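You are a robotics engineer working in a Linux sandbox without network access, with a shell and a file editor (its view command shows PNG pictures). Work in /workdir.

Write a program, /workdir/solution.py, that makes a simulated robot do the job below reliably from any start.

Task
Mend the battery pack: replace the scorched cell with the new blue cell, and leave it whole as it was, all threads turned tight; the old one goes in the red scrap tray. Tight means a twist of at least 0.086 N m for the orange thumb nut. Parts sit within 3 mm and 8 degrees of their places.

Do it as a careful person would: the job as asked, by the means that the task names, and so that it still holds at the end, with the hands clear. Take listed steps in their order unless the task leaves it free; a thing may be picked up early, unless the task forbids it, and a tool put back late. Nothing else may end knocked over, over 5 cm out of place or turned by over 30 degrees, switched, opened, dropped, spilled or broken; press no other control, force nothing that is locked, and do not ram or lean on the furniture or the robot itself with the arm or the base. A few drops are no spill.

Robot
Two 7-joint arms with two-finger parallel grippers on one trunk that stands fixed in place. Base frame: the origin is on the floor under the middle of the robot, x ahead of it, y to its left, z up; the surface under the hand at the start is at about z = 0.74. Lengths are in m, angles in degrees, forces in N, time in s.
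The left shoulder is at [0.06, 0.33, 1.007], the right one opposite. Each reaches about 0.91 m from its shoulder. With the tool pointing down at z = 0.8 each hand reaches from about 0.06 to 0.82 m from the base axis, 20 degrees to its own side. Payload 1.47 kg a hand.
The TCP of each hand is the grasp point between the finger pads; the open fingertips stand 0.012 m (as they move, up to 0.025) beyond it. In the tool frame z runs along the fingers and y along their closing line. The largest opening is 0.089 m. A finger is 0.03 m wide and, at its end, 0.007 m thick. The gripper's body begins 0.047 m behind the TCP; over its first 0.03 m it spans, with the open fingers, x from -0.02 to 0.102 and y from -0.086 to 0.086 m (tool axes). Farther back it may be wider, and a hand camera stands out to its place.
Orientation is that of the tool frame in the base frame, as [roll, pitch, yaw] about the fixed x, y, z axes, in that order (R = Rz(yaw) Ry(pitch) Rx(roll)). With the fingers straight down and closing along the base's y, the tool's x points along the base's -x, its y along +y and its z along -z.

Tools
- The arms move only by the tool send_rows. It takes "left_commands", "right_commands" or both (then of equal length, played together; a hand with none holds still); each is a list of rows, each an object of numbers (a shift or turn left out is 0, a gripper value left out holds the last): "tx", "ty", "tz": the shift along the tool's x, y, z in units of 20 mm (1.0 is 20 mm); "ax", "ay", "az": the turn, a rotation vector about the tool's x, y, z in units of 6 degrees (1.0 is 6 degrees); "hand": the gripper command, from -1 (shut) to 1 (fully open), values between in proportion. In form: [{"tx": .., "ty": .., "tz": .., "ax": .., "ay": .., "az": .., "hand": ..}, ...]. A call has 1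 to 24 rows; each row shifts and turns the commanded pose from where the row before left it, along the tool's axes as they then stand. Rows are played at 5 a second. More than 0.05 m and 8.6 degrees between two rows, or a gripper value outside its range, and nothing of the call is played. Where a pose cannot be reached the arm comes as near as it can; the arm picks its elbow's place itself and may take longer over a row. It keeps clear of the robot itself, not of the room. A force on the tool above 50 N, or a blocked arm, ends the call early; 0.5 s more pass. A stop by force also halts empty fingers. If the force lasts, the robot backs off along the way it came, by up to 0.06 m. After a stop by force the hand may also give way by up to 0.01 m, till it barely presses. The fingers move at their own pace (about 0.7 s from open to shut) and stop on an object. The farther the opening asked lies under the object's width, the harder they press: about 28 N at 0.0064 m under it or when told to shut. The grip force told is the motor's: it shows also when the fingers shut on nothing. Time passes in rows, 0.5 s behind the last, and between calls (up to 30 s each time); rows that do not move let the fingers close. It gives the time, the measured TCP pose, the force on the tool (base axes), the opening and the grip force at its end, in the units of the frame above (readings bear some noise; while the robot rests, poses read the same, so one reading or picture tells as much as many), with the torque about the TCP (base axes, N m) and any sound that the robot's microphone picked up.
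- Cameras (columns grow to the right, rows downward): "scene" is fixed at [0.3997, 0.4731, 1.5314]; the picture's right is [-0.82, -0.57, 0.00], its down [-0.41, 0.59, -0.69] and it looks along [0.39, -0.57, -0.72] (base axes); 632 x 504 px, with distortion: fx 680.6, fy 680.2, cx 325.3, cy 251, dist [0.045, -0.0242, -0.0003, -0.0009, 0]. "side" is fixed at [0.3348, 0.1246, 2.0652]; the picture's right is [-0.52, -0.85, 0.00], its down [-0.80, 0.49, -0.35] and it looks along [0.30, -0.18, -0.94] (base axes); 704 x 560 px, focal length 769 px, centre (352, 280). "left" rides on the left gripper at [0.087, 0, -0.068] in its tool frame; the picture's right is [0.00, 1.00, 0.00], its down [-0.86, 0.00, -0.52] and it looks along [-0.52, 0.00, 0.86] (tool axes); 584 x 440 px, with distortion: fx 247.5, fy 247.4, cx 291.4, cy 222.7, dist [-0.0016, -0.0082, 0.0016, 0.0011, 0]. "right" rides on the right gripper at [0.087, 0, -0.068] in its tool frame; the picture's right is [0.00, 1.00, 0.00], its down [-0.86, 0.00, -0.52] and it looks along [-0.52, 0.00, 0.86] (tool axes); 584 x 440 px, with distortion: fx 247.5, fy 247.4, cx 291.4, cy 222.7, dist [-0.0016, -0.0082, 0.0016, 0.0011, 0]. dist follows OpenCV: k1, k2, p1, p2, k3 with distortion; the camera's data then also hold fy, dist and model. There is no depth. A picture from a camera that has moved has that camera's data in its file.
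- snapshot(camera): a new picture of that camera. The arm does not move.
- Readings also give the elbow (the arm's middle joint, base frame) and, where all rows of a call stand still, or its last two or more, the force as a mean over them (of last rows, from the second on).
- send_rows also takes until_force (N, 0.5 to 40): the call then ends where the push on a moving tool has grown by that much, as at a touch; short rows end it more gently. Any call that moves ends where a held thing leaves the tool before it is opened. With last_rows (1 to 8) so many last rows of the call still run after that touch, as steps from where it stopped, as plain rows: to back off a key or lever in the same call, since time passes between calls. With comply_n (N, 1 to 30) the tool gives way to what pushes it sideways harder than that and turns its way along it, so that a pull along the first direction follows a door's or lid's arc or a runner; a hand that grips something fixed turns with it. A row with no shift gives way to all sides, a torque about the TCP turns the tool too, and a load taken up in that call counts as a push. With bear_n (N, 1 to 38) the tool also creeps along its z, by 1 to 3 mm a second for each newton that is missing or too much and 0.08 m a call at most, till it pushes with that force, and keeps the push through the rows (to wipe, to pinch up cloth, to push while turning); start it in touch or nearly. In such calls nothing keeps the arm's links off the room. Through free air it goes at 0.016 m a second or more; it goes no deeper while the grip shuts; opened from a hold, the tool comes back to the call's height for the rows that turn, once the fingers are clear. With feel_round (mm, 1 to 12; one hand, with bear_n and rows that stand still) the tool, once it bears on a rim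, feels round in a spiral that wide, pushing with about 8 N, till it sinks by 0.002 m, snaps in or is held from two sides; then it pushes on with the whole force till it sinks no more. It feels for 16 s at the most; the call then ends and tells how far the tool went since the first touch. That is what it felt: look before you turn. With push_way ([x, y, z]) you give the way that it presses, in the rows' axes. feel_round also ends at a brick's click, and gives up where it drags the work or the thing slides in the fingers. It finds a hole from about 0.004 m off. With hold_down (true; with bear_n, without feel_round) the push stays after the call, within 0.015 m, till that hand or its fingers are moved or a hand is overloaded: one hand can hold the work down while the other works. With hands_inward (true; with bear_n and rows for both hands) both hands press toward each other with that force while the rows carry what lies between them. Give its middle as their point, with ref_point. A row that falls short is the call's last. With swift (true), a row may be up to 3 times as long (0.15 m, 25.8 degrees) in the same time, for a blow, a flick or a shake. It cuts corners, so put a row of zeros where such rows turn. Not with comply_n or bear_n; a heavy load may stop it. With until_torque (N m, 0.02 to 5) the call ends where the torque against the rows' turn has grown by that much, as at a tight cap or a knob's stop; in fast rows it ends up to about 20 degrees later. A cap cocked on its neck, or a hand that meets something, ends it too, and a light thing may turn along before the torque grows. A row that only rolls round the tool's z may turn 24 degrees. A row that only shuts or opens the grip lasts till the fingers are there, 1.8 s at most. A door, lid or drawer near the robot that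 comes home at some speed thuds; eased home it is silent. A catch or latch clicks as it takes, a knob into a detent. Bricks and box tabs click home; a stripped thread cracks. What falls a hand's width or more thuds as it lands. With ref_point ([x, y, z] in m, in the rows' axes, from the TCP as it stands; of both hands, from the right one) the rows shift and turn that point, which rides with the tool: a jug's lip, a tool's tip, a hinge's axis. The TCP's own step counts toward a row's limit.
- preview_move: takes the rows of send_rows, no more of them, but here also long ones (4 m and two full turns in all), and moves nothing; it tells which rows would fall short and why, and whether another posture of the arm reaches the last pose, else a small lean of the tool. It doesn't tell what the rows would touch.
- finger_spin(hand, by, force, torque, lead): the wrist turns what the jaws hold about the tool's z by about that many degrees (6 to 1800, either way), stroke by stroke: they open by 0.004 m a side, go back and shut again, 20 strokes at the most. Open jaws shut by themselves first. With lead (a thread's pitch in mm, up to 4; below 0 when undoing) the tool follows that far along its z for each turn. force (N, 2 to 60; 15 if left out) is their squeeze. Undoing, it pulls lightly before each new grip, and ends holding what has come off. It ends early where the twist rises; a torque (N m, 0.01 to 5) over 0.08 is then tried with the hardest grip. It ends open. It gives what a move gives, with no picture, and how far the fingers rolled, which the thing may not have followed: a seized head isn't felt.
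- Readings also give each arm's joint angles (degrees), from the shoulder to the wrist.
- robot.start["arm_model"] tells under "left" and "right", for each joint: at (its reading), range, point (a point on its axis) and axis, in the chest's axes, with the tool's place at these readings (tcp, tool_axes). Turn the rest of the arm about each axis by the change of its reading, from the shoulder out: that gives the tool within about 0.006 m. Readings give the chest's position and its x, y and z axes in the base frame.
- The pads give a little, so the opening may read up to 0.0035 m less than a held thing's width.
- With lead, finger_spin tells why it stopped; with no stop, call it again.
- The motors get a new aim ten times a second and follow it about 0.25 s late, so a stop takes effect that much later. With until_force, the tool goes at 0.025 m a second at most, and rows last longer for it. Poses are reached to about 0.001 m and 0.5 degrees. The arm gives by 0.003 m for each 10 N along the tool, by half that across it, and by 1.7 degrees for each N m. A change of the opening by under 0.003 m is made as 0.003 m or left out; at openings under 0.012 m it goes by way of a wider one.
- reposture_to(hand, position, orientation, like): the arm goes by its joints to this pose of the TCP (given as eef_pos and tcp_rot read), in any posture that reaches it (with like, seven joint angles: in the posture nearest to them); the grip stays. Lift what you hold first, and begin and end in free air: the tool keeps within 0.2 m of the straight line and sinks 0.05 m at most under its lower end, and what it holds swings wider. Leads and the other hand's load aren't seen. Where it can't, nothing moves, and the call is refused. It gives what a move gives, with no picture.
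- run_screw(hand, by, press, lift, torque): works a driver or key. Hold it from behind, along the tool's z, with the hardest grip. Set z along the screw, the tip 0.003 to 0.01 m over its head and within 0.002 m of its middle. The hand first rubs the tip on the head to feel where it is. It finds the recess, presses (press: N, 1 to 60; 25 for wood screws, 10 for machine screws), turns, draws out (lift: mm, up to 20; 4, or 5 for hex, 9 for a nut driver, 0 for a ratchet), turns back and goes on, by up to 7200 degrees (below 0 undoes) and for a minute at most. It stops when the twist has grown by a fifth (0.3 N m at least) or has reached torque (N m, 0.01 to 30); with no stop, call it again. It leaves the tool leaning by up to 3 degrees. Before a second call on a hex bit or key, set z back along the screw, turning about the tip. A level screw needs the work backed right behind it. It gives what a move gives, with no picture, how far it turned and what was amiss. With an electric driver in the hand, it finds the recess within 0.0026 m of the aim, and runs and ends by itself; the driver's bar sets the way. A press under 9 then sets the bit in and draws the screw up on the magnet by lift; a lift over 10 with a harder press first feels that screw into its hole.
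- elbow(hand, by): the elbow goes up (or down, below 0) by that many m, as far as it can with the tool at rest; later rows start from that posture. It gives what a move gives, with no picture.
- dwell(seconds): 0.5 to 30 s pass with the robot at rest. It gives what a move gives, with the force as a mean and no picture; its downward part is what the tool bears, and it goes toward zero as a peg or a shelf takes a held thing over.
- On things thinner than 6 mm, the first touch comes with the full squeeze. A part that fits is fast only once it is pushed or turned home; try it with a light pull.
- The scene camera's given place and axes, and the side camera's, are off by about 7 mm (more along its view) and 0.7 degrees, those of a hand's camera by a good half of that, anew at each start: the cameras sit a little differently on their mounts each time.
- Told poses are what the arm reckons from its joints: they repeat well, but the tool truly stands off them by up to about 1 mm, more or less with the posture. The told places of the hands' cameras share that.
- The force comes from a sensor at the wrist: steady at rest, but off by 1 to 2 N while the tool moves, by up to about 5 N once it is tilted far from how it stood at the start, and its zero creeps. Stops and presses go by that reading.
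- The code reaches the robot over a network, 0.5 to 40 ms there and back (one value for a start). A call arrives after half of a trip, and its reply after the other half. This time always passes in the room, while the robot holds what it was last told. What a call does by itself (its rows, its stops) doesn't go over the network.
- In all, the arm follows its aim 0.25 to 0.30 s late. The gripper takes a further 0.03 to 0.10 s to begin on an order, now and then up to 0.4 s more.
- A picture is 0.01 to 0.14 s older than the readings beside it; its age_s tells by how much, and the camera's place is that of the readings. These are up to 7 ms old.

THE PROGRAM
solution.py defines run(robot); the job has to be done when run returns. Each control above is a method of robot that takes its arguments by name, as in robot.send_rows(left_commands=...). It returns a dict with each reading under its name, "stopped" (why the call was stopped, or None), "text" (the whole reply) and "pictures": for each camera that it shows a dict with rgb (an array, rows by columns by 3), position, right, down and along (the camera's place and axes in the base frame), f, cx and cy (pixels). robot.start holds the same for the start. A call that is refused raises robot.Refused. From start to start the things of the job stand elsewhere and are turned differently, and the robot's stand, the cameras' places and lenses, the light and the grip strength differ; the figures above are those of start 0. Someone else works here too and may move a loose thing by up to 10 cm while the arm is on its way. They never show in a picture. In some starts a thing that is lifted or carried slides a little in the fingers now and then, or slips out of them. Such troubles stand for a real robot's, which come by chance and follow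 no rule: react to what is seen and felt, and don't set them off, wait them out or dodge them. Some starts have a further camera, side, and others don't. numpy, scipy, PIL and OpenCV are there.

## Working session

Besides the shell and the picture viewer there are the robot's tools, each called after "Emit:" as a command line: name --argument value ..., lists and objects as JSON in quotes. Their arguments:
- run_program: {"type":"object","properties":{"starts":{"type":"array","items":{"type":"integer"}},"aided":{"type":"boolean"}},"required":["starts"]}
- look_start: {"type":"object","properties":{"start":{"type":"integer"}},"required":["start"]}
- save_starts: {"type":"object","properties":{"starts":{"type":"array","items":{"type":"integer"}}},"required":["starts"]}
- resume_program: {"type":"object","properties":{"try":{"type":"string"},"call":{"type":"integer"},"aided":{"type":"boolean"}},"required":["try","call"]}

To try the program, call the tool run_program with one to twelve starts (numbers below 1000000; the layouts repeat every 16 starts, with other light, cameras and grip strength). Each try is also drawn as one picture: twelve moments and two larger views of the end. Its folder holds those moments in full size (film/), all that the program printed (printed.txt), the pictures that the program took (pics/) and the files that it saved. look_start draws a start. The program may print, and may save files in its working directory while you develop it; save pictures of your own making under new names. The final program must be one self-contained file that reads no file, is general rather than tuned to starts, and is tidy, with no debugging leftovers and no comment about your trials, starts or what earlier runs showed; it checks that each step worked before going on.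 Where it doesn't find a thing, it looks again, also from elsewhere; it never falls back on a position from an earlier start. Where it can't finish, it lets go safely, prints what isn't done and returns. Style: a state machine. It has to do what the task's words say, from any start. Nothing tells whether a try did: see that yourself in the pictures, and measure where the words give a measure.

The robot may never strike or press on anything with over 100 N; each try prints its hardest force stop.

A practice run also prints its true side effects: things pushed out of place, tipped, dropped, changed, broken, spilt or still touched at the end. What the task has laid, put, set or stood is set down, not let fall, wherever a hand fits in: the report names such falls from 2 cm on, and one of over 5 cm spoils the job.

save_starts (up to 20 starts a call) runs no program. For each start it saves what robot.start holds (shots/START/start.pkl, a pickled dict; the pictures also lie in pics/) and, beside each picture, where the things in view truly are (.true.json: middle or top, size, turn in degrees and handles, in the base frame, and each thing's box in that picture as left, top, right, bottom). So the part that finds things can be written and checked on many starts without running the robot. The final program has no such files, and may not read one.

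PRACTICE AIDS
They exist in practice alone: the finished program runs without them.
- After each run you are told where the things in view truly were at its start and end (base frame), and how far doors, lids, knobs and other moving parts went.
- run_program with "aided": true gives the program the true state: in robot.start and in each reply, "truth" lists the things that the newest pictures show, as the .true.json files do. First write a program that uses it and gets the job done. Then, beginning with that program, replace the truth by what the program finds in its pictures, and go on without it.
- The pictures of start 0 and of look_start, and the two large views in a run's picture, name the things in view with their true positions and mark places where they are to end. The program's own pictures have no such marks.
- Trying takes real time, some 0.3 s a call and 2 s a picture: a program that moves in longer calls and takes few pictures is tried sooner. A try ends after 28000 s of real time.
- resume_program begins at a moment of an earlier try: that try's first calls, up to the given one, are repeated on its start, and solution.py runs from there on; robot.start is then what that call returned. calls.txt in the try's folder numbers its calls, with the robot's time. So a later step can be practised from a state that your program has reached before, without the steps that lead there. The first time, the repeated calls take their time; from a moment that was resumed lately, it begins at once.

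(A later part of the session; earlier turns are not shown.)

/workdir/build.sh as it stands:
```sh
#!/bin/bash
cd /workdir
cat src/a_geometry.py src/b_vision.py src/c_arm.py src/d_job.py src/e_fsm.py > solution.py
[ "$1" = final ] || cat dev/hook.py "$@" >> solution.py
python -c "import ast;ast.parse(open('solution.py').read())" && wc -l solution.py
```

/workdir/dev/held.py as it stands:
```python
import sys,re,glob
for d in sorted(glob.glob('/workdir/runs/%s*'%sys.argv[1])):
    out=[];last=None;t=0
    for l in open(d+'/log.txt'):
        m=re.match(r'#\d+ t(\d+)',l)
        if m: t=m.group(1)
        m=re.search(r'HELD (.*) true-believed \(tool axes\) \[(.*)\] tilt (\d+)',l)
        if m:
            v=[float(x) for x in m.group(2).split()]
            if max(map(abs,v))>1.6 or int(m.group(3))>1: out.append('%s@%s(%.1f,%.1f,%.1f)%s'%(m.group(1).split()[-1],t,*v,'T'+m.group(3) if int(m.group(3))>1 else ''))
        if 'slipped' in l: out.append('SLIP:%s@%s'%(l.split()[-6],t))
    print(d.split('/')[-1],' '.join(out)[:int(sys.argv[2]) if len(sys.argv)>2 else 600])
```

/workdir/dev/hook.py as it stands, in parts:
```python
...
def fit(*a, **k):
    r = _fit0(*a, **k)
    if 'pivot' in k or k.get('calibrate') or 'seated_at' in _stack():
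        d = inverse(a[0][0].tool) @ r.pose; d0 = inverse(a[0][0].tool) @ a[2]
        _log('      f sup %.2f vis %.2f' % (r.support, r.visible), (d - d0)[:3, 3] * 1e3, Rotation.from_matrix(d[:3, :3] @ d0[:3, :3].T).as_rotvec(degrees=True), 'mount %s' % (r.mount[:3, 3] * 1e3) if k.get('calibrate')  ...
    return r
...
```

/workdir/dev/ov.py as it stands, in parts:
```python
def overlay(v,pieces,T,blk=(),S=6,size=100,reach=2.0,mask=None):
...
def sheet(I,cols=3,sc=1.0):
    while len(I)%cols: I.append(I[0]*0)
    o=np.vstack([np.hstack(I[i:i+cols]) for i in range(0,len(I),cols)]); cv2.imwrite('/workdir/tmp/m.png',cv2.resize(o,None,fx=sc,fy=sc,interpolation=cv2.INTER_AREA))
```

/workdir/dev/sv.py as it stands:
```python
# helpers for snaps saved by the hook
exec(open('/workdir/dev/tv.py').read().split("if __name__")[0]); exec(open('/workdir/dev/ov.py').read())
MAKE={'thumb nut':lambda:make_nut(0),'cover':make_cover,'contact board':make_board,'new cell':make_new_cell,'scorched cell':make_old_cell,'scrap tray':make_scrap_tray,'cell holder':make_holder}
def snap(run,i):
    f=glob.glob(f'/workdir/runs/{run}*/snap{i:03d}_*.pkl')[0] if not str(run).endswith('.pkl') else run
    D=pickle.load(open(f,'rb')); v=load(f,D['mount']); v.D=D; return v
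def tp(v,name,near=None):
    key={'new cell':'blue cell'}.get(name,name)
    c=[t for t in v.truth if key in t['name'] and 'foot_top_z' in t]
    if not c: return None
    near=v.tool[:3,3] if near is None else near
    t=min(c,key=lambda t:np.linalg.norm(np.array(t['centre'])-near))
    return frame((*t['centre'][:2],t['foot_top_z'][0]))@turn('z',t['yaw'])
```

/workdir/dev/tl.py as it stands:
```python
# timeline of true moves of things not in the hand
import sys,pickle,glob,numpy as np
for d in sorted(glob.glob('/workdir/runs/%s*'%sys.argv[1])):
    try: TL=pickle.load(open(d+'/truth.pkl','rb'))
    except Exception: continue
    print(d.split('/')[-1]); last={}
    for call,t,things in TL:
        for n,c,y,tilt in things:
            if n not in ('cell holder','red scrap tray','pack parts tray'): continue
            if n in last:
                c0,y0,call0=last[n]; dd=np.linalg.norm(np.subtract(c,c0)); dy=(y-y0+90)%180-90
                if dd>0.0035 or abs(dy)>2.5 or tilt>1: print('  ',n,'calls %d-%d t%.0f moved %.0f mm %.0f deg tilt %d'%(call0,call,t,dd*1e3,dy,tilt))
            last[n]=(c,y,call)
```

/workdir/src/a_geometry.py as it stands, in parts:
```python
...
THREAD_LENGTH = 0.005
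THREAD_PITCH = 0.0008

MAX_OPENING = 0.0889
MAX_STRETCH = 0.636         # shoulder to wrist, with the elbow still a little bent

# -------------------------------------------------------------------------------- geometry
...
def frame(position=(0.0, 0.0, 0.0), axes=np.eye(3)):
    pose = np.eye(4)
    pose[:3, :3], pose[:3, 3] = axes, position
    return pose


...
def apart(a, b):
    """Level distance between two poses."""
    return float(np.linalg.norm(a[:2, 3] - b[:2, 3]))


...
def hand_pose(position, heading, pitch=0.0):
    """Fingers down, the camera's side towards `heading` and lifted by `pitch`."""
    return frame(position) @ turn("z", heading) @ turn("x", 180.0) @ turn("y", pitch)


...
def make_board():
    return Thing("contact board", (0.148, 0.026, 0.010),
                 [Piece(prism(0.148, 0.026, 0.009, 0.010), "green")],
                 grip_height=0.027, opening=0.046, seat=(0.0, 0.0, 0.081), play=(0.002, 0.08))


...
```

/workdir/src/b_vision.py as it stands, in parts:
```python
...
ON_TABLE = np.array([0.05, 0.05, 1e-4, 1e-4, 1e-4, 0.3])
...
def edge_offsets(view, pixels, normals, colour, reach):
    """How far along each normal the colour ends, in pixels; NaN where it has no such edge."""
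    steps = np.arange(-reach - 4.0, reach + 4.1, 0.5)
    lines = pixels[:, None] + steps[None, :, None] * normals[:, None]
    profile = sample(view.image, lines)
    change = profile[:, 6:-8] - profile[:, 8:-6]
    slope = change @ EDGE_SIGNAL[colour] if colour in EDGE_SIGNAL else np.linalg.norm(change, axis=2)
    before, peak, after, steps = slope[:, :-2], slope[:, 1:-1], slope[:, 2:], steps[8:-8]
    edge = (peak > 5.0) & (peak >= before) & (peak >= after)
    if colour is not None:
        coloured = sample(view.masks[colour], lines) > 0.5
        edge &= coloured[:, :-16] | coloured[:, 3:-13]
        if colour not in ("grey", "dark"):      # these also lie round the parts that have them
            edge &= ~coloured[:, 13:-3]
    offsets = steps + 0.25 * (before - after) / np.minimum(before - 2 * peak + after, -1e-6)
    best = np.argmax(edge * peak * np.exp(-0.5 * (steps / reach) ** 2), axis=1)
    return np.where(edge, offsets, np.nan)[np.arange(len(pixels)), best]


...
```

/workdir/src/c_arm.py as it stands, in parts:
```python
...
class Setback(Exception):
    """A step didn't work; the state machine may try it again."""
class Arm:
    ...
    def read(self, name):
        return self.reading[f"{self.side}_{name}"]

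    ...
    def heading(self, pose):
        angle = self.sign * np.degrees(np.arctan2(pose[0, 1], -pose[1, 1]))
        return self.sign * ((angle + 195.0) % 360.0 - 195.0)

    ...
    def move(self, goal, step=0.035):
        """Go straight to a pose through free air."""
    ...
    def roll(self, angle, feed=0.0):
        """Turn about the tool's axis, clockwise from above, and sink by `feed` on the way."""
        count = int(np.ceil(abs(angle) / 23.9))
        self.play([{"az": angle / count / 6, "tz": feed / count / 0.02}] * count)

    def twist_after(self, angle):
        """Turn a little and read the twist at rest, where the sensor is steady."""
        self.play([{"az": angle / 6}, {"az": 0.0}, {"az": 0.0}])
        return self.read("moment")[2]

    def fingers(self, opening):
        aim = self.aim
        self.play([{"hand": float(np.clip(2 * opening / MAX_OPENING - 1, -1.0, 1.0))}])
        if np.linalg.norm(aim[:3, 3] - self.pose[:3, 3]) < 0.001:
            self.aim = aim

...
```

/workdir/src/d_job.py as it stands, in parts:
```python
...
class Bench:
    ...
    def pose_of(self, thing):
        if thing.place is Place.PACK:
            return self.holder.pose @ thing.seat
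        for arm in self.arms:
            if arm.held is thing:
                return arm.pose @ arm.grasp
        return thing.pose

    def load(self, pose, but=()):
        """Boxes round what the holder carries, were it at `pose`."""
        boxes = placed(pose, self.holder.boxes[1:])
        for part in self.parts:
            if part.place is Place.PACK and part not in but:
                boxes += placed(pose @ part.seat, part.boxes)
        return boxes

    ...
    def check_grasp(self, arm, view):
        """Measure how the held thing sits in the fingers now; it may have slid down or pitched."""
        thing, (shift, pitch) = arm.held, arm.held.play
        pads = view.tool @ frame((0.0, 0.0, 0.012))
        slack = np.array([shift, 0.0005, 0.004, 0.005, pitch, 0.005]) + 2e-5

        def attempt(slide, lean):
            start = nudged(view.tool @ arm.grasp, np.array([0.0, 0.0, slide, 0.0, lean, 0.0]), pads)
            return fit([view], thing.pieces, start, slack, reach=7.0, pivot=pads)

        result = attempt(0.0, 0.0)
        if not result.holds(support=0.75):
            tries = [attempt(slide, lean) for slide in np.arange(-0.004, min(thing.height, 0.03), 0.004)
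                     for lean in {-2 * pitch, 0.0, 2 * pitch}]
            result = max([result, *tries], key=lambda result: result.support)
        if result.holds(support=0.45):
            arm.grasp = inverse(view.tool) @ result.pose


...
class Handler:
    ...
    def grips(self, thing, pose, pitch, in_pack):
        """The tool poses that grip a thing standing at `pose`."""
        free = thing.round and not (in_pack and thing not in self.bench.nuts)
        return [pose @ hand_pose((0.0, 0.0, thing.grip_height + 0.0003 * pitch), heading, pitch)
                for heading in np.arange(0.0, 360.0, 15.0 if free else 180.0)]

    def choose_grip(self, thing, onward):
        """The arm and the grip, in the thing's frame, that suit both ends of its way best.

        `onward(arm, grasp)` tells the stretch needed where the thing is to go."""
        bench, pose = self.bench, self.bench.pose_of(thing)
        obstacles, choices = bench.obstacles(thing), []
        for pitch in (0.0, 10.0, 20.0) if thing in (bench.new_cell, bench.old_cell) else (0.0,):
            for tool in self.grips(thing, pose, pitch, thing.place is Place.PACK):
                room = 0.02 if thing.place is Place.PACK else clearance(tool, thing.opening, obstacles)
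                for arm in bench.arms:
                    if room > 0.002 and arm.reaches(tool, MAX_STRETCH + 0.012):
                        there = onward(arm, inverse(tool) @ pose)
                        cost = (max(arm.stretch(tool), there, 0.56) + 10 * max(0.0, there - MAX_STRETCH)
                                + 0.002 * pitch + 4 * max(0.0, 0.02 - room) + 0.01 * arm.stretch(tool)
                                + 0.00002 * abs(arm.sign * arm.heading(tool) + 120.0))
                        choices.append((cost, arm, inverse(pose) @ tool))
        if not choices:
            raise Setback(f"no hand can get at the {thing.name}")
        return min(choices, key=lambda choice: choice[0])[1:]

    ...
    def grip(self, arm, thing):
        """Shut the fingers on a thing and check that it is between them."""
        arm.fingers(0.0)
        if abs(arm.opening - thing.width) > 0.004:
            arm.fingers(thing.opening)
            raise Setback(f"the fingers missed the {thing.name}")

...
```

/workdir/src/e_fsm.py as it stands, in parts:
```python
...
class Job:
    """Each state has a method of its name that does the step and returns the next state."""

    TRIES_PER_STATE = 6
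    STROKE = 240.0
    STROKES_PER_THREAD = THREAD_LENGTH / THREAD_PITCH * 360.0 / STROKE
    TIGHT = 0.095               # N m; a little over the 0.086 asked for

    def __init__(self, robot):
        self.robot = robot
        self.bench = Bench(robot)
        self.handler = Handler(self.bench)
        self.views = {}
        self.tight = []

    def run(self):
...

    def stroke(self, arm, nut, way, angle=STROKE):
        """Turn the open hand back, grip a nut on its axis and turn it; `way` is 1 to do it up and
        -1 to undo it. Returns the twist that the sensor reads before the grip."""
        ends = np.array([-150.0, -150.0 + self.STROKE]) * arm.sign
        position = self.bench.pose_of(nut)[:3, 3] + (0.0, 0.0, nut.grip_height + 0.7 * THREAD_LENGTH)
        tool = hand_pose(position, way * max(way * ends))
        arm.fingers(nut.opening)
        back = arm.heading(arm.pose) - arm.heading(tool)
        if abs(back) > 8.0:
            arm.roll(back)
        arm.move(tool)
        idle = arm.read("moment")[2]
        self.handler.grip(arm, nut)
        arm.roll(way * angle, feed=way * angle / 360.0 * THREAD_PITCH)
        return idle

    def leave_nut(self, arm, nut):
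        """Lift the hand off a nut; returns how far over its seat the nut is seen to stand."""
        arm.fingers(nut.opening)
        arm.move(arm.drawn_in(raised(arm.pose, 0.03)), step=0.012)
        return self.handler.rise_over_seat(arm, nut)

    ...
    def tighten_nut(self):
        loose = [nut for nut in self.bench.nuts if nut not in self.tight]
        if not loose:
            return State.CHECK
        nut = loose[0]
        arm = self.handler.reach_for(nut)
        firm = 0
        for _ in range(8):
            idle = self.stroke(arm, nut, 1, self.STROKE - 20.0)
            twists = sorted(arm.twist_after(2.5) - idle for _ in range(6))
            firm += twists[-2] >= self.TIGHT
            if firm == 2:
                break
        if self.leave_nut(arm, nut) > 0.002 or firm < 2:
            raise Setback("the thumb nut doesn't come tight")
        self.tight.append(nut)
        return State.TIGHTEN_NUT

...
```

```bash
cd /workdir; cat dev/ov.py; sed -n 1,25p dev/tv.py; grep -n "rise_over_seat" runs/025_start19/log.txt | grep SNAP | head -4;  grep -n "rise_over_seat" runs/025_start14/log.txt | grep SNAP | head -2
```

```text
def overlay(v,pieces,T,blk=(),S=6,size=100,reach=2.0,mask=None):
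    c=v.project(transform(T,np.vstack([p.points for p in pieces]))); c0=(c.min(0)+c.max(0))/2
    size=max(size,int((c.max(0)-c.min(0)).max()+20)); S=600/size
    M=np.array([[S,0,300-S*c0[0]],[0,S,300-S*c0[1]]])
    im=cv2.warpAffine(v.image[:,:,::-1].clip(0,255).astype(np.uint8),M,(600,600),flags=cv2.INTER_CUBIC)
    if mask:
        m=cv2.warpAffine(v.masks[mask].astype(np.uint8)*255,M,(600,600),flags=cv2.INTER_LINEAR)>127
        cv2.drawContours(im,cv2.findContours(m.astype(np.uint8),cv2.RETR_LIST,cv2.CHAIN_APPROX_NONE)[0],-1,(255,0,255),1)
    for p in pieces:
        X,n=outline(v,v.camera,transform(T,p.points)); uv=v.project(X); seen=v.sees(X,blk); o=edge_offsets(v,uv,n,p.colour,reach)
        for a,nn,s,oo in zip(uv,n,seen,o):
            q=tuple(np.round(M@np.r_[a,1]).astype(int))
            if not s: cv2.circle(im,q,1,(128,128,128),-1)
            elif np.isnan(oo): cv2.circle(im,q,2,(0,0,255),-1)
            else: cv2.circle(im,q,2,(0,255,0),-1); cv2.line(im,q,tuple(np.round(M@np.r_[a+nn*oo*2,1]).astype(int)),(0,255,255),1)
    return im
def sheet(I,cols=3,sc=1.0):
    while len(I)%cols: I.append(I[0]*0)
    o=np.vstack([np.hstack(I[i:i+cols]) for i in range(0,len(I),cols)]); cv2.imwrite('/workdir/tmp/m.png',cv2.resize(o,None,fx=sc,fy=sc,interpolation=cv2.INTER_AREA))
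import sys,pickle,glob,time
exec(open('/workdir/src/a_geometry.py').read()+open('/workdir/src/b_vision.py').read())
np.set_printoptions(precision=2, suppress=True, linewidth=170)
def nominal(p,tool):
    U,_,V=np.linalg.svd(np.array([p['right'],p['down'],p['along']]).T); return inverse(tool)@frame(p['position'],U@V)
NOM=frame((0.087,0,-0.068),np.array([[0,1,0],[-0.856,0,-0.517],[-0.517,0,0.856]]).T/1.0)
def load(f,mount=None,camaxes=False):
    D=pickle.load(open(f,'rb')); h,p=list(D['pictures'].items())[0]; S=D['state']
    tool=frame(S[h+'_eef_pos'],Rotation.from_euler('xyz',S[h+'_tcp_rot'],degrees=True).as_matrix())
    if camaxes: tool[:3,:3]=(tool@nominal(p,tool))[:3,:3]@NOM[:3,:3].T
    v=View(p,tool,S[h+'_gripper_width'],NOM if mount is None else mount); v.truth=D.get('truth',[]); v.h=h; v.tag=D['tag']; v.S=S; v.raw=p['rgb']
    return v
def true_pose(v,name,k=0):
    t=[t for t in v.truth if name in t['name'] and 'centre' in t]
    if len(t)<=k: return None
    t=t[k]; return frame((*t['centre'][:2],t['foot_top_z'][0]))@turn('z',t['yaw'])
H=make_holder(); N=[make_nut(x) for x in (-STUD_X,STUD_X)]; C=make_cover()
PACK=H.pieces+[Piece(transform(n.seat,NUT_HEAD),'orange') for n in N]
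def pack_block(T,view=None): return placed(T,[block(0.156,0.039,0.016,0.096)])
def calib(start,h,camaxes=False,sel=None):
    V=[load(f,camaxes=camaxes) for f in sorted(glob.glob(f'/workdir/runs/014_start{start}/snap*_{h}*.pkl')) if 'cal' in f or 'mid' in f or 'survey' in f]
    T0=true_pose(V[1],'holder')
    if sel: V=[V[i] for i in sel]
    F=fit(V,PACK,T0,ON_TABLE,pack_block,reach=14,calibrate=True)
    for v in V: v.mount=F.mount
384:#301 SNAP 51 fit_board/refit/rise_over_seat/view_pack/look
387:#304 SNAP 52 fit_board/refit/rise_over_seat/view_pack/look
423:#326 SNAP 57 fit_cover/refit/rise_over_seat/view_pack/look
426:#329 SNAP 58 fit_cover/refit/rise_over_seat/view_pack/look
383:#306 SNAP 51 fit_board/refit/rise_over_seat/view_pack/look
386:#309 SNAP 52 fit_board/refit/rise_over_seat/view_pack/look
```

```bash
cd /workdir; cat > tmp/t.py <<'E'
exec(open('/workdir/dev/sv.py').read())
I=[]
for run in ('025_start19','025_start14'):
    V=[snap(run,i) for i in (51,52)]
    B=make_board(); Hp=V[1].D['things'][0][2]
    F=fit(V,B.pieces,Hp@B.seat,np.array([0.002,0.002,0.005,0.01,0.01,0.01]),reach=5)
    for v in V: I.append(overlay(v,B.pieces,F.pose,mask='green'))
sheet(I,2,1.2)
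E
python tmp/t.py
```

```text
(no output)
```

View /workdir/tmp/m.png

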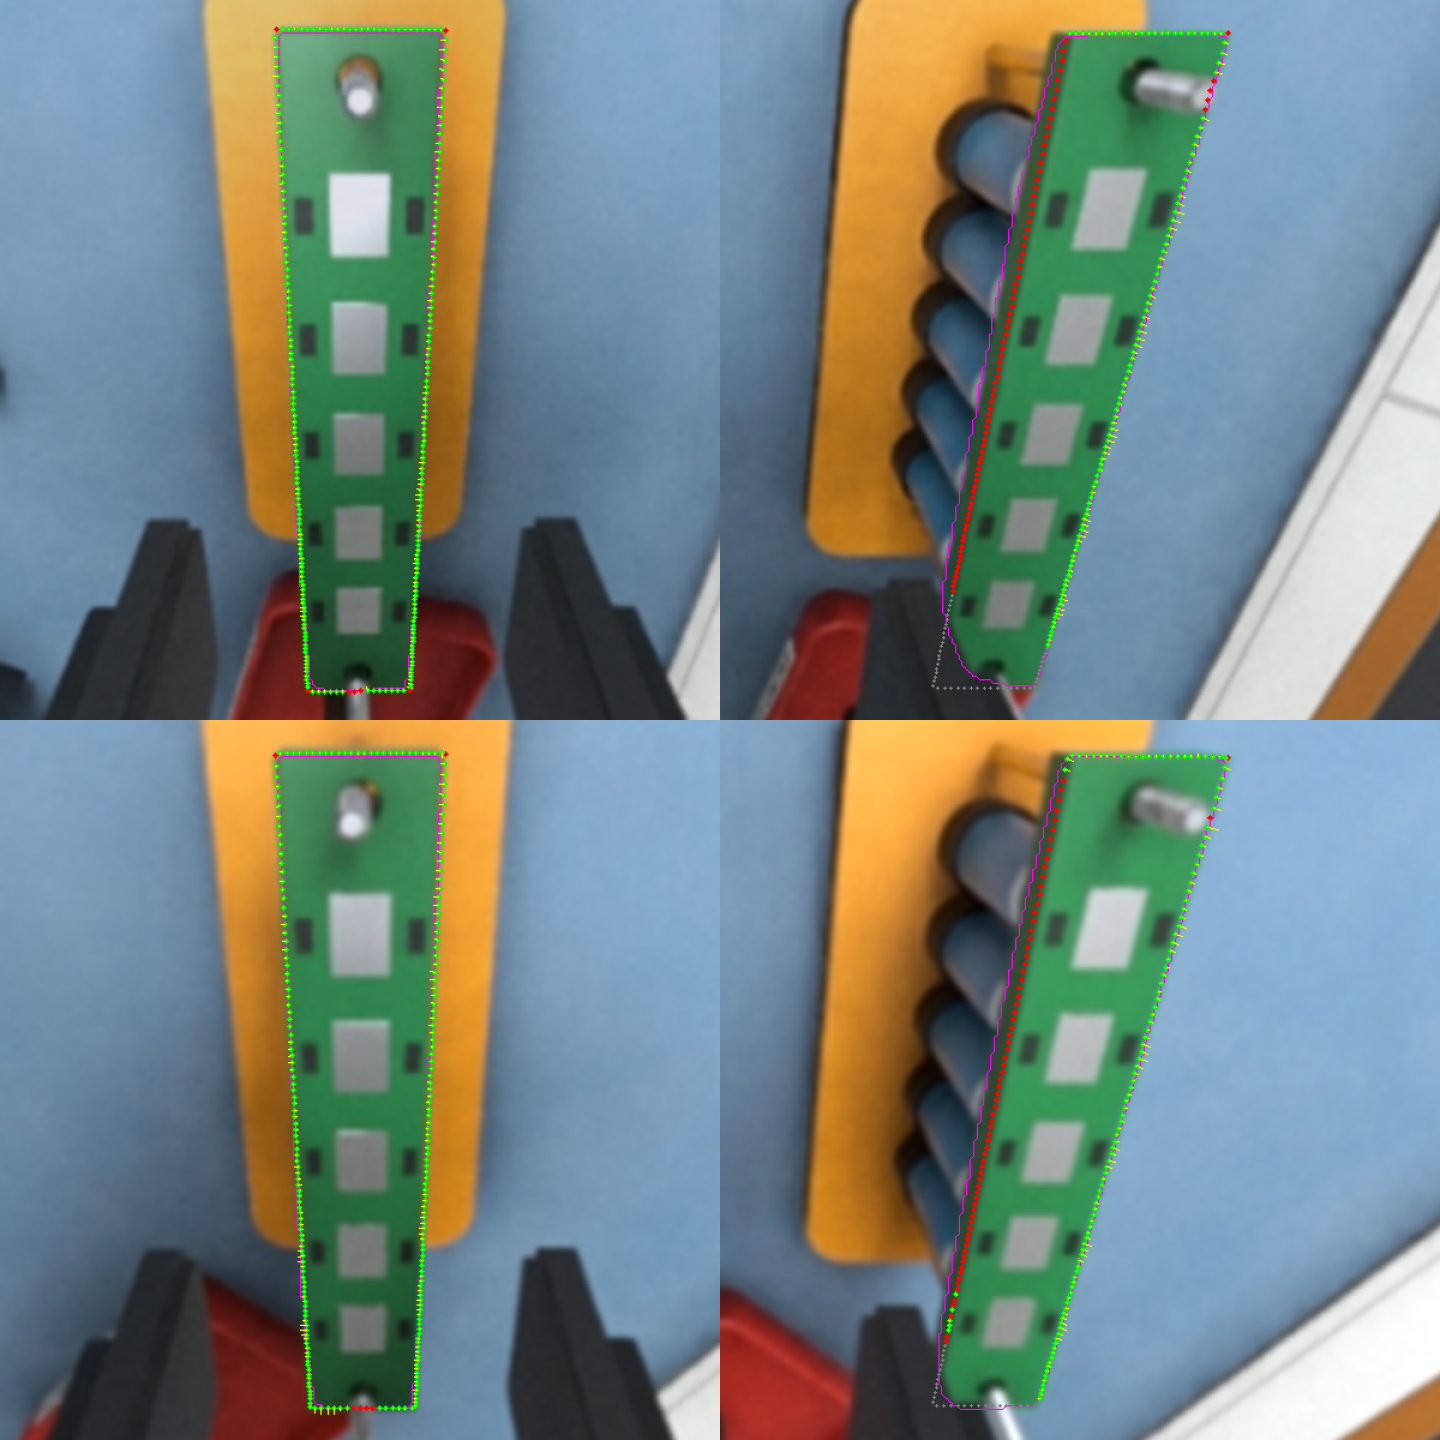

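```bash
cd /workdir; python - <<'E'
p='src/b_vision.py'; s=open(p).read()
s=s.replace('''        if colour not in ("grey", "dark"):      # these also lie round the parts that have them''','''        if colour not in ("grey", "dark", "green"):     # top faces, whose flanks look alike''')
open(p,'w').write(s)
p='src/d_job.py'; s=open(p).read()
old=s[s.index("        return [pose @ hand_pose((0.0, 0.0, thing.grip_height + 0.0003"):s.index("    def choose_grip")]
new='''        return [pose @ hand_pose((0.0, 0.0, thing.grip_height + 0.0003 * pitch - PAD_MIDDLE), heading, pitch)
                @ frame((0.0, 0.0, -PAD_MIDDLE)) for heading in np.arange(0.0, 360.0, 15.0 if free else 180.0)]

'''
s=s.replace(old,new)
s=s.replace("pads = view.tool @ frame((0.0, 0.0, 0.012))","pads = view.tool @ frame((0.0, 0.0, PAD_MIDDLE))")
open(p,'w').write(s)
p='src/a_geometry.py'; s=open(p).read()
s=s.replace("MAX_OPENING = 0.0889\n","MAX_OPENING = 0.0889\nPAD_MIDDLE = 0.013          # beyond the TCP, of the part of the pads that grips\n")
open(p,'w').write(s)

p='src/e_fsm.py'; s=open(p).read()
s=s.replace('''    TIGHT = 0.095               # N m; a little over the 0.086 asked for
''','''    SNUG, TIGHT, AMPLY_TIGHT = 0.04, 0.092, 0.11    # N m; 0.086 is asked for
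''')
old=s[s.index("    def stroke("):s.index("    def leave_nut(")]
new='''    def regrip(self, arm, nut, way):
        """Turn the open hand back to the start of a stroke and grip a nut on its axis; `way` is 1
        to do it up and -1 to undo it. Returns the twist that the sensor reads with no load."""
        ends = np.array([-150.0, -150.0 + self.STROKE]) * arm.sign
        position = self.bench.pose_of(nut)[:3, 3] + (0.0, 0.0, nut.grip_height + 0.7 * THREAD_LENGTH)
        tool = hand_pose(position, way * max(way * ends))
        arm.fingers(nut.opening)
        back = arm.heading(arm.pose) - arm.heading(tool)
        if abs(back) > 8.0:
            arm.roll(back)
        arm.move(tool)
        idle = arm.twist_after(0.0)
        self.handler.grip(arm, nut)
        return idle

    def stroke(self, arm, nut, way):
        self.regrip(arm, nut, way)
        arm.roll(way * self.STROKE, feed=way * self.STROKE / 360.0 * THREAD_PITCH)

    def careful_stroke(self, arm, nut):
        """Do a nut up in small steps, and stop before the twist turns the whole pack or the pads
        slip far. Returns the twist that the nut has taken three times."""
        idle, twists, turned = self.regrip(arm, nut, 1), [0.0] * 3, 0.0
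        while turned < self.STROKE - 10.0:
            step = 3.0 if max(twists[-4:]) > self.SNUG else 10.0
            twists.append(arm.twist_after(step) - idle)
            turned += step
            firm = sorted(twists)[-3]
            if firm >= self.AMPLY_TIGHT or np.sum(np.array(twists) > 0.07) >= 14:
                break
        return firm

'''
s=s.replace(old,new)
old=s[s.index("        firm = 0\n"):s.index("        self.tight.append(nut)")]
new='''        for _ in range(8):
            twist = self.careful_stroke(arm, nut)
            if twist >= self.TIGHT:
                break
        if self.leave_nut(arm, nut) > 0.003 or twist < self.TIGHT:
            raise Setback("the thumb nut doesn't come tight")
'''
s=s.replace(old,new)
open(p,'w').write(s)
E
cat > dev/rg.py <<'E'
# regression: refit a thing from its true pose in all saved snaps of some runs
exec(open('/workdir/dev/sv.py').read())
name=sys.argv[1]; rows=[]
for f in sorted(sum([glob.glob(f'/workdir/runs/{r}*/snap*.pkl') for r in sys.argv[2:]],[])):
    D=pickle.load(open(f,'rb'))
    if D['held']==name or 'calibrate' in f or 'survey' in f: continue
    st=[t for t in D['things'] if t[0]==name][0]
    if st[1]!='TABLE': continue
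    v=snap(f,0); T=tp(v,name)
    if T is None or apart(T,v.tool)>0.1: continue
    th=MAKE[name](); F=fit([v],th.pieces,T,ON_TABLE,reach=8)
    print(f.split('/')[-2][4:],f.split('/')[-1][4:7],'sup %.2f vis %.2f'%(F.support,F.visible),(F.pose-T)[:3,3]*1e3,end=' | ')
E
python dev/rg.py "contact board" 025; echo; python tmp/t.py; ./build.sh
```

```text
start14 035 sup 0.99 vis 1.00 [0.3  0.04 0.01] | start14 047 sup 0.79 vis 1.00 [0.26 0.24 0.  ] | start14 048 sup 1.00 vis 1.00 [ 0.42 -0.02 -0.  ] | start15 035 sup 0.99 vis 1.00 [-0.23  0.38  0.01] | start15 037 sup 0.84 vis 1.00 [-0.07  0.27 -0.01] | start15 044 sup 0.99 vis 1.00 [0.27 0.24 0.02] | start15 047 sup 0.84 vis 1.00 [ 0.06  0.3  -0.01] | start15 048 sup 1.00 vis 1.00 [-0.25  0.3  -0.  ] | start16 035 sup 0.96 vis 1.00 [-0.87  0.62  0.02] | start19 035 sup 0.99 vis 1.00 [-0.33  0.29  0.01] | start19 047 sup 1.00 vis 1.00 [-0.68 -0.08 -0.  ] | start19 048 sup 0.99 vis 1.00 [-0.33  0.36  0.  ] | 
1457 solution.py
```

Emit:
run_program --starts '[16,17,18,20,21,22,23,24]' --aided true

```text
start 16: the program ran to its end; ended at 447 s after 298 calls; force stops 0; side effects: none; picture: runs/026_start16/film.png
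truly, at the start (base frame, m): cell holder middle [0.644, -0.048, 0.795], turned -123.0 degrees; blue cell middle [0.71, 0.163, 0.776], turned 50.0 degrees; pack cover middle [0.644, -0.048, 0.796], turned -123.0 degrees; orange thumb nut middle [0.681, 0.008, 0.846], turned -123.0 degrees; orange thumb nut middle [0.607, -0.104, 0.846], turned -123.0 degrees; red scrap tray top [0.804, -0.228, 0.744], turned -97.0 degrees; pack parts tray middle [0.746, 0.219, 0.748], turned -85.0 degrees
truly, at the end (base frame, m): cell holder middle [0.644, -0.048, 0.795], turned -124.0 degrees; blue cell middle [0.71, 0.163, 0.776], turned 50.0 degrees; pack cover middle [0.644, -0.049, 0.796], turned -124.0 degrees; orange thumb nut middle [0.497, 0.048, 0.75], turned -119.0 degrees; orange thumb nut middle [0.495, -0.144, 0.75], turned 109.0 degrees; red scrap tray top [0.804, -0.228, 0.744], turned -97.0 degrees
Setback while lifting the cover off: the cover slipped out of the fingers.
Setback while lifting the contact board off: the fingers missed the contact board.
Setback while lifting the contact board off: the fingers missed the contact board.
Setback while lifting the contact board off: the fingers missed the contact board.
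Setback while lifting the contact board off: the fingers missed the contact board.
Setback while lifting the contact board off: the fingers missed the contact board.
Setback while lifting the contact board off: the fingers missed the contact board.
Not done: lifting the contact board off; finding the scorched cell; putting the scorched cell in the scrap tray; fitting the new cell; refitting the contact board; refitting the cover; putting the thumb nuts back on; tightening the thumb nuts; checking the mended pack.
calls [298, 46]

start 17: the program ran to its end; ended at 879 s after 625 calls; force stops 0; side effects: none; picture: runs/026_start17/film.png
truly, at the start (base frame, m): cell holder middle [0.535, -0.096, 0.795], turned -56.0 degrees; blue cell middle [0.641, 0.099, 0.776], turned -23.0 degrees; pack cover middle [0.535, -0.096, 0.796], turned -56.0 degrees; orange thumb nut middle [0.497, -0.041, 0.846], turned -56.0 degrees; orange thumb nut middle [0.572, -0.151, 0.846], turned -56.0 degrees; red scrap tray top [0.662, -0.282, 0.744], turned -122.0 degrees; pack parts tray middle [0.657, 0.184, 0.748], turned -91.0 degrees; red scrap tray middle [0.662, -0.282, 0.752], turned -122.0 degrees
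truly, at the end (base frame, m): cell holder middle [0.534, -0.097, 0.795], turned -56.0 degrees; blue cell middle [0.534, -0.097, 0.788], turned -56.0 degrees; blue cell middle [0.546, -0.116, 0.788], turned 30.0 degrees; blue cell middle [0.559, -0.135, 0.788], turned -56.0 degrees; contact board middle [0.534, -0.097, 0.826], turned -57.0 degrees; pack cover middle [0.534, -0.096, 0.796], turned -56.0 degrees; orange thumb nut middle [0.497, -0.041, 0.846], turned 177.0 degrees; orange thumb nut middle [0.571, -0.153, 0.846], turned 180.0 degrees; scorched cell middle [0.663, -0.28, 0.776], turned -30.0 degrees; red scrap tray top [0.662, -0.282, 0.744], turned -122.0 degrees
The pack is mended and the scorched cell is in the scrap tray.
calls [625, 79]

start 18: the program ran to its end; ended at 1482 s after 856 calls; force stops 0; side effects: none; picture: runs/026_start18/film.png
truly, at the start (base frame, m): cell holder middle [0.604, 0.016, 0.795], turned -107.0 degrees; blue cell middle [0.721, 0.227, 0.776], turned -110.0 degrees; pack cover middle [0.604, 0.016, 0.796], turned -107.0 degrees; orange thumb nut middle [0.623, 0.08, 0.846], turned -107.0 degrees; orange thumb nut middle [0.584, -0.048, 0.846], turned -107.0 degrees; red scrap tray top [0.719, -0.171, 0.744], turned -54.0 degrees; red scrap tray middle [0.719, -0.171, 0.752], turned -54.0 degrees
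truly, at the end (base frame, m): cell holder middle [0.604, 0.016, 0.795], turned -106.0 degrees; blue cell middle [0.597, -0.005, 0.788], turned 147.0 degrees; pack cover middle [0.605, 0.016, 0.796], turned -106.0 degrees; orange thumb nut middle [0.45, 0.114, 0.75], turned -93.0 degrees; orange thumb nut middle [0.429, -0.067, 0.749], turned 22.0 degrees; scorched cell middle [0.72, -0.172, 0.776], turned -135.0 degrees; red scrap tray top [0.719, -0.171, 0.744], turned -54.0 degrees
Setback while taking the thumb nuts off: the thumb nut didn't stay where it was put.
Setback while putting the thumb nuts back on: the fingers can't be brought round the thumb nut.
Setback while putting the thumb nuts back on: the fingers can't be brought round the thumb nut.
Setback while putting the thumb nuts back on: the fingers can't be brought round the thumb nut.
Setback while putting the thumb nuts back on: the fingers can't be brought round the thumb nut.
Setback while putting the thumb nuts back on: the fingers can't be brought round the thumb nut.
Setback while putting the thumb nuts back on: the fingers can't be brought round the thumb nut.
Not done: putting the thumb nuts back on; tightening the thumb nuts; checking the mended pack.
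calls [856, 206]

start 20: the program ran to its end; ended at 655 s after 530 calls; force stops 0; side effects: none; picture: runs/026_start20/film.png
truly, at the start (base frame, m): cell holder middle [0.631, 0.134, 0.795], turned -102.0 degrees; blue cell middle [0.484, 0.253, 0.772], turned -30.0 degrees; pack cover middle [0.631, 0.134, 0.796], turned -102.0 degrees; orange thumb nut middle [0.646, 0.199, 0.846], turned -102.0 degrees; orange thumb nut middle [0.617, 0.069, 0.846], turned -102.0 degrees; red scrap tray top [0.615, -0.041, 0.744], turned -86.0 degrees; red scrap tray middle [0.615, -0.041, 0.752], turned -86.0 degrees; pack parts tray middle [0.598, 0.362, 0.748], turned -102.0 degrees; orange workshop t-shirt middle [0.609, -0.389, 0.776], its own corners (two of the hem, then the upper outer ends) [[0.613, -0.308, 0.742], [0.632, -0.384, 0.741], [0.511, -0.405, 0.741], [0.682, -0.328, 0.743]], the middle of its top edge [0.557, -0.479, 0.742], 17% lying open
truly, at the end (base frame, m): cell holder middle [0.632, 0.134, 0.795], turned -101.0 degrees; blue cell middle [0.484, 0.253, 0.772], turned -30.0 degrees; contact board middle [0.633, 0.134, 0.826], turned -101.0 degrees; pack cover middle [0.633, 0.135, 0.813], turned -101.0 degrees; orange thumb nut middle [0.481, 0.176, 0.75], turned -39.0 degrees; orange thumb nut middle [0.416, 0.224, 0.75], turned -97.0 degrees; red scrap tray top [0.615, -0.041, 0.744], turned -86.0 degrees; orange workshop t-shirt middle [0.609, -0.389, 0.776], its own corners (two of the hem, then the upper outer ends) [[0.613, -0.308, 0.742], [0.632, -0.384, 0.741], [0.511, -0.405, 0.741], [0.682, -0.328, 0.743]], the middle of its top edge [0.557, -0.479, 0.742], 17% lying open; pack parts tray middle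 [0.598, 0.362, 0.748], turned -102.0 degrees
Setback while lifting the cover off: the cover slipped out of the fingers.
Setback while lifting the contact board off: the fingers can't be brought round the contact board.
Setback while lifting the contact board off: the fingers can't be brought round the contact board.
Setback while lifting the contact board off: the fingers can't be brought round the contact board.
Setback while lifting the contact board off: the fingers can't be brought round the contact board.
Setback while lifting the contact board off: the fingers can't be brought round the contact board.
Setback while lifting the contact board off: the fingers can't be brought round the contact board.
Not done: lifting the contact board off; finding the scorched cell; putting the scorched cell in the scrap tray; fitting the new cell; refitting the contact board; refitting the cover; putting the thumb nuts back on; tightening the thumb nuts; checking the mended pack.
calls [530, 93]

start 21: the program ran to its end; ended at 967 s after 647 calls; force stops 0; side effects: none; picture: runs/026_start21/film.png
truly, at the start (base frame, m): cell holder middle [0.655, 0.03, 0.795], turned -76.0 degrees; blue cell middle [0.659, 0.298, 0.776], turned 66.0 degrees; pack cover middle [0.655, 0.03, 0.796], turned -76.0 degrees; orange thumb nut middle [0.638, 0.095, 0.846], turned -76.0 degrees; orange thumb nut middle [0.671, -0.035, 0.846], turned -76.0 degrees; red scrap tray top [0.699, -0.167, 0.744], turned -95.0 degrees; red scrap tray middle [0.699, -0.167, 0.752], turned -95.0 degrees
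truly, at the end (base frame, m): cell holder middle [0.655, 0.027, 0.795], turned -76.0 degrees; blue cell middle [0.661, 0.005, 0.788], turned 118.0 degrees; pack cover middle [0.657, 0.027, 0.796], turned -76.0 degrees; orange thumb nut middle [0.639, 0.092, 0.846], turned -117.0 degrees; orange thumb nut middle [0.672, -0.038, 0.846], turned 157.0 degrees; scorched cell middle [0.698, -0.166, 0.776], turned -20.0 degrees; red scrap tray top [0.699, -0.167, 0.744], turned -95.0 degrees
Setback while refitting the contact board: the contact board slipped out of the fingers.
The pack is mended and the scorched cell is in the scrap tray.
calls [647, 82]

start 22: the program ran to its end; ended at 932 s after 637 calls; force stops 0; side effects: none; picture: runs/026_start22/film.png
truly, at the start (base frame, m): cell holder middle [0.571, -0.032, 0.795], turned -128.0 degrees; blue cell middle [0.675, 0.17, 0.776], turned 161.0 degrees; pack cover middle [0.571, -0.032, 0.796], turned -128.0 degrees; orange thumb nut middle [0.612, 0.021, 0.846], turned -128.0 degrees; orange thumb nut middle [0.529, -0.084, 0.846], turned -128.0 degrees; red scrap tray top [0.677, -0.228, 0.744], turned -111.0 degrees; red scrap tray middle [0.677, -0.228, 0.752], turned -111.0 degrees; pack parts tray middle [0.648, 0.209, 0.748], turned -97.0 degrees
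truly, at the end (base frame, m): cell holder middle [0.57, -0.033, 0.795], turned -132.0 degrees; blue cell middle [0.554, -0.049, 0.788], turned 150.0 degrees; pack cover middle [0.569, -0.033, 0.796], turned -131.0 degrees; orange thumb nut middle [0.614, 0.018, 0.846], turned 138.0 degrees; orange thumb nut middle [0.525, -0.083, 0.846], turned 68.0 degrees; scorched cell middle [0.676, -0.228, 0.776], turned -29.0 degrees; red scrap tray top [0.677, -0.228, 0.744], turned -111.0 degrees
The pack is mended and the scorched cell is in the scrap tray.
calls [637, 79]

start 23: the program ran to its end; ended at 937 s after 627 calls; force stops 0; side effects: none; picture: runs/026_start23/film.png
truly, at the start (base frame, m): cell holder middle [0.516, -0.059, 0.795], turned -91.0 degrees; blue cell middle [0.568, 0.15, 0.776], turned 28.0 degrees; pack cover middle [0.516, -0.059, 0.796], turned -91.0 degrees; orange thumb nut middle [0.517, 0.008, 0.846], turned -91.0 degrees; orange thumb nut middle [0.515, -0.126, 0.846], turned -91.0 degrees; red scrap tray top [0.62, -0.245, 0.744], turned -113.0 degrees; red scrap tray middle [0.62, -0.245, 0.752], turned -113.0 degrees; pack parts tray middle [0.609, 0.222, 0.748], turned -90.0 degrees
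truly, at the end (base frame, m): cell holder middle [0.514, -0.061, 0.795], turned -92.0 degrees; blue cell middle [0.513, -0.084, 0.788], turned -111.0 degrees; pack cover middle [0.515, -0.062, 0.796], turned -92.0 degrees; orange thumb nut middle [0.517, 0.006, 0.846], turned -152.0 degrees; orange thumb nut middle [0.512, -0.128, 0.846], turned 147.0 degrees; scorched cell middle [0.62, -0.245, 0.776], turned -29.0 degrees; red scrap tray top [0.62, -0.245, 0.744], turned -113.0 degrees; pack parts tray middle [0.609, 0.222, 0.748], turned -90.0 degrees; red scrap tray middle [0.62, -0.245, 0.752], turned -113.0 degrees; orange workshop t-shirt middle [0.609, -0.538, 0.776], its own corners (two of the hem, then the upper outer ends) [[0.614, -0.458, 0.742], [0.632, -0.534, 0.741], [0.511, -0.555, 0.741], [0.682, -0.478, 0.743]], the middle of its top edge [0.557, -0.629, 0.742], 17% lying open
The pack is mended and the scorched cell is in the scrap tray.
calls [627, 79]

start 24: the program ran to its end; ended at 474 s after 312 calls; force stops 0; side effects: none; picture: runs/026_start24/film.png
truly, at the start (base frame, m): cell holder middle [0.577, 0.087, 0.795], turned -99.0 degrees; blue cell middle [0.574, 0.304, 0.776], turned -140.0 degrees; pack cover middle [0.577, 0.087, 0.796], turned -99.0 degrees; orange thumb nut middle [0.587, 0.153, 0.846], turned -99.0 degrees; orange thumb nut middle [0.567, 0.021, 0.846], turned -99.0 degrees; red scrap tray top [0.603, -0.098, 0.744], turned 139.0 degrees; pack parts tray middle [0.606, 0.319, 0.748], turned -93.0 degrees; red scrap tray middle [0.603, -0.098, 0.752], turned 139.0 degrees
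truly, at the end (base frame, m): cell holder middle [0.576, 0.088, 0.795], turned -98.0 degrees; blue cell middle [0.574, 0.304, 0.776], turned -140.0 degrees; pack cover middle [0.575, 0.089, 0.796], turned -98.0 degrees; orange thumb nut middle [0.434, 0.193, 0.75], turned -88.0 degrees; orange thumb nut middle [0.368, 0.16, 0.75], turned -94.0 degrees; red scrap tray top [0.603, -0.098, 0.744], turned 139.0 degrees; orange workshop t-shirt middle [0.609, -0.439, 0.776], its own corners (two of the hem, then the upper outer ends) [[0.613, -0.358, 0.742], [0.632, -0.434, 0.741], [0.511, -0.455, 0.741], [0.682, -0.378, 0.743]], the middle of its top edge [0.557, -0.529, 0.742], 17% lying open; pack parts tray middle [0.606, 0.319, 0.748], turned -93.0 degrees
Setback while lifting the cover off: the cover slipped out of the fingers.
Setback while lifting the contact board off: the fingers missed the contact board.
Setback while lifting the contact board off: the fingers missed the contact board.
Setback while lifting the contact board off: the fingers missed the contact board.
Setback while lifting the contact board off: the fingers missed the contact board.
Setback while lifting the contact board off: the fingers missed the contact board.
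Setback while lifting the contact board off: the fingers missed the contact board.
Not done: lifting the contact board off; finding the scorched cell; putting the scorched cell in the scrap tray; fitting the new cell; refitting the contact board; refitting the cover; putting the thumb nuts back on; tightening the thumb nuts; checking the mended pack.
calls [312, 49]
```

```bash
cd /workdir; python dev/held.py 026; python dev/tl.py 026; grep -c leant runs/026*/log.txt | grep -v :0; for s in 16 20 24 21; do echo == $s; grep -B5 -A1 "slipped" runs/026_start$s/log.txt | grep -v "^      f" | sed -E 's/ +/ /g; s/q=.*//; s/err \[[^]]*\]//' | cut -c1-260; done; echo; grep -B14 "didn't stay" runs/026_start18/log.txt | grep -v "^      f" | sed -E 's/ +/ /g; s/q=.*//; s/err \[[^]]*\]//' | cut -c1-200 | head -24
```

```text
026_start16 SLIP:cover@336
026_start17 cover@334(-0.2,-0.4,5.4) cell@434(0.3,-0.2,-0.1)T10
026_start18 nut@186(-2.3,0.6,-1.2) cover@351(0.3,0.1,5.5) cover@355(1.0,0.0,7.0) cell@469(-0.1,-0.6,-0.5)T11 cover@537(0.1,0.1,10.9)
026_start20 SLIP:cover@332
026_start21 cover@344(-1.8,-0.8,0.2) cell@464(-0.8,-0.5,0.1)T10 SLIP:board@502
026_start22 
026_start23 nut@186(-1.7,0.5,0.6) cover@537(1.8,-0.5,-0.6)
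026_start24 nut@186(-2.1,0.2,-2.8) SLIP:cover@343
026_start16
026_start17
026_start18
026_start20
026_start21
026_start22
026_start23
026_start24
== 16
 fit cell holder 2 sup 0.70 vis 0.87 [643.4 -47.9 740. ] yaw -123.5 TRUE-ERR [-0.55 0.1 0.5 ] yaw 0.5 tilt 0
#211 t326 r lift_cover/lift_off/take/reach_for/move n2 [0.6435, -0.0475, 0.8876] [-179.8, 0.0, 56.5]  F[-0.1, 0.5, -0.3] Mz-0.01 w0.0625 g0.1 
#212 t330 r lift_cover/lift_off/take/reach_for/feel n16 [0.6441, -0.0481, 0.8291] [179.9, -0.1, 56.5]  F[-0.2, 0.6, -0.3] Mz0.0 w0.0625 g0.1 {'until_force': 4.0} 
#213 t331 r lift_cover/lift_off/take/grip/fingers n1 [0.6441, -0.0481, 0.8293] [179.8, -0.1, 56.4] F[-0.6, 0.4, 0.9] Mz-0.03 w0.0389 g28.2 
#214 t336 r lift_cover/lift_off/take/feel n24 [0.6443, -0.0477, 0.9083] [179.8, -0.2, 56.5]  F[-0.3, 0.3, -0.2] Mz-0.01 w0.0 g22.4 {'until_force': 6.0} stopped in row 21 (right hand): the held thing left the tool; the comm 
!!!! SETBACK the cover slipped out of the fingers
#215 SNAP 28 empty_hands/find_lost/view_pack/look
== 20
 fit cell holder 2 sup 1.00 vis 0.87 [632.6 134.6 740. ] yaw -100.9 TRUE-ERR [0.58 0.63 0.5 ] yaw 0.1 tilt 0
#211 t322 l lift_cover/lift_off/take/reach_for/move n2 [0.6329, 0.1348, 0.8877] [179.7, 0.0, -100.9]  F[0.1, 0.4, 0.0] Mz0.01 w0.0624 g0.1 
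#212 t326 l lift_cover/lift_off/take/reach_for/feel n16 [0.6322, 0.1349, 0.8291] [-179.9, 0.2, -100.9]  F[0.0, 0.3, 0.0] Mz0.01 w0.0624 g0.1 {'until_force': 4.0} 
#213 t328 l lift_cover/lift_off/take/grip/fingers n1 [0.6325, 0.1352, 0.8292] [-179.8, -0.2, -100.8] F[0.1, 0.3, -0.1] Mz0.01 w0.0393 g28.0 
#214 t332 l lift_cover/lift_off/take/feel n24 [0.6329, 0.1348, 0.8979] [-180.0, -0.5, -100.8]  F[-0.4, 0.2, 0.0] Mz0.0 w0.0 g13.3 {'until_force': 6.0} stopped in row 18 (left hand): the held thing left the tool; the comma 
!!!! SETBACK the cover slipped out of the fingers
#215 SNAP 28 empty_hands/find_lost/view_pack/look
== 24
 fit cell holder 2 sup 1.00 vis 0.86 [574.9 87.7 740. ] yaw -98.1 TRUE-ERR [-1.05 -0.3 0.49] yaw -0.1 tilt 0
#212 t335 l lift_cover/lift_off/take/reach_for/move n2 [0.5757, 0.0874, 0.888] [179.9, 0.0, -98.1]  F[0.4, 0.6, -0.2] Mz0.0 w0.0619 g0.1 
#213 t339 l lift_cover/lift_off/take/reach_for/feel n16 [0.5746, 0.087, 0.8288] [-179.8, 0.3, -98.1]  F[0.1, 0.7, 0.1] Mz0.0 w0.0619 g0.1 {'until_force': 4.0} 
#214 t340 l lift_cover/lift_off/take/grip/fingers n1 [0.5756, 0.0873, 0.829] [-179.8, 0.3, -98.1] F[0.2, 0.4, -0.1] Mz0.01 w0.0387 g27.4 
#215 t343 l lift_cover/lift_off/take/feel n24 [0.5752, 0.0875, 0.8773] [-179.7, 0.3, -98.1]  F[0.3, 0.6, 0.1] Mz-0.01 w0.0 g19.8 {'until_force': 6.0} stopped in row 13 (left hand): the held thing left the tool; the comma 
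!!!! SETBACK the cover slipped out of the fingers
#216 SNAP 28 empty_hands/find_lost/view_pack/look
== 21
#315 t496 l fit_board/refit/install/take/reach_for/feel n5 [0.5284, 0.2716, 0.7679] [179.6, -0.1, 90.0]  F[0.2, 0.0, -0.2] Mz0.01 w0.0456 g0.2 {'until_force': 4.0} 
#316 t497 l fit_board/refit/install/take/grip/fingers n1 [0.5284, 0.2716, 0.7679] [179.6, 0.0, 90.0] F[0.0, 0.0, -0.4] Mz0.01 w0.026 g27.6 
#317 t499 l fit_board/refit/install/take/feel n7 [0.5285, 0.2714, 0.7874] [179.5, -0.1, 89.9]  F[0.0, 0.1, -1.0] Mz0.0 w0.026 g28.1 {'until_force': 6.0} 
#318 t500 l fit_board/refit/install/close_in/travel/rise_to/move n6 [0.5287, 0.272, 0.9025] [179.5, -0.1, 89.9]  F[0.2, 0.2, -0.7] Mz0.01 w0.026 g27.4 
#319 t502 l fit_board/refit/install/close_in/travel/move n22 [0.5274, 0.218, 0.9056] [179.7, 0.1, 58.5]  F[0.1, 0.2, -0.5] Mz0.0 w0.0 g23.4 heard: thud stopped in row 5 (left hand): the held thing left the tool; the comman 
!!!! SETBACK the contact board slipped out of the fingers
#320 t507 l empty_hands/find_lost/search/travel/move n24 [0.5277, 0.2181, 0.987] [-179.8, -0.1, -128.8]  F[0.1, 0.0, -0.5] Mz0.0 w0.0 g22.5 

 grasp thumb nut change [-0. 0.08 3.07] [ 0. 0. -0.] now [-0. 0.08 32.07] TRUE-ERR [ 0.48 0.38 -1.57] yaw 0.0 tilt 1
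#197 t317 r undo_nut/park/set_down/travel/rise_to/move n2 [0.4485, -0.0794, 0.9053] [179.8, 0.3, 149.8]  F[-0.1, -0.3, 0.2] Mz-0.01 w0.0164 g27.8 
#198 t318 r undo_nut/park/set_down/travel/move n2 [0.4478, -0.0802, 0.9062] [-179.7, 0.1, 150.3]  F[-0.2, -0.4, 0.5] Mz-0.01 w0.0164 g27.7 
#199 t319 r undo_nut/park/set_down/travel/move n5 [0.4483, -0.0795, 0.8066] [179.6, -0.1, 149.8]  F[-0.1, -0.4, 0.5] Mz-0.01 w0.0164 g27.9 
#200 t321 r undo_nut/park/set_down/move n4 [0.4479, -0.0799, 0.7838] [-179.7, 0.1, 149.9]  F[0.0, -0.4, 0.3] Mz0.0 w0.0164 g27.3 
#201 t323 r undo_nut/park/set_down/lower/feel n7 [0.4478, -0.0794, 0.7661] [179.7, -0.2, 149.9]  F[-0.1, -0.1, 0.4] Mz0.01 w0.0164 g27.4 {'until_force': 3.0} 
#202 t324 r undo_nut/park/set_down/let_go/fingers n1 [0.4478, -0.0794, 0.7661] [179.7, -0.2, 149.9] F[-0.3, -0.1, 0.7] Mz0.0 w0.0335 g0.1 
#203 t325 r undo_nut/park/set_down/let_go/move n4 [0.4481, -0.0796, 0.7963] [179.7, -0.1, 149.9]  F[-0.2, -0.6, 0.5] Mz-0.01 w0.0335 g0.1 
#204 SNAP 25 undo_nut/park/look
 fit thumb nut 1 sup 0.00 vis 1.00 [447.8 -79.1 740. ] yaw 149.9 TRUE-ERR [ 18.83 -12.13 1. ] yaw 0.0 tilt 90
 fit thumb nut 1 sup 0.29 vis 1.00 [428.1 -63.1 740. ] yaw 154.0 TRUE-ERR [-0.92 3.91 1. ] yaw 0.0 tilt 90
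 fit thumb nut 1 sup 0.00 vis 0.16 [ 446. -109.1 740. ] yaw 180.0 TRUE-ERR [ 17. -42.13 1. ] yaw 0.0 tilt 90
 fit thumb nut 1 sup 0.00 vis 0.14 [474. -63.1 740. ] yaw 180.0 TRUE-ERR [45. 3.87 1. ] yaw 0.0 tilt 90
!!!! SETBACK the thumb nut didn't stay where it was put
```

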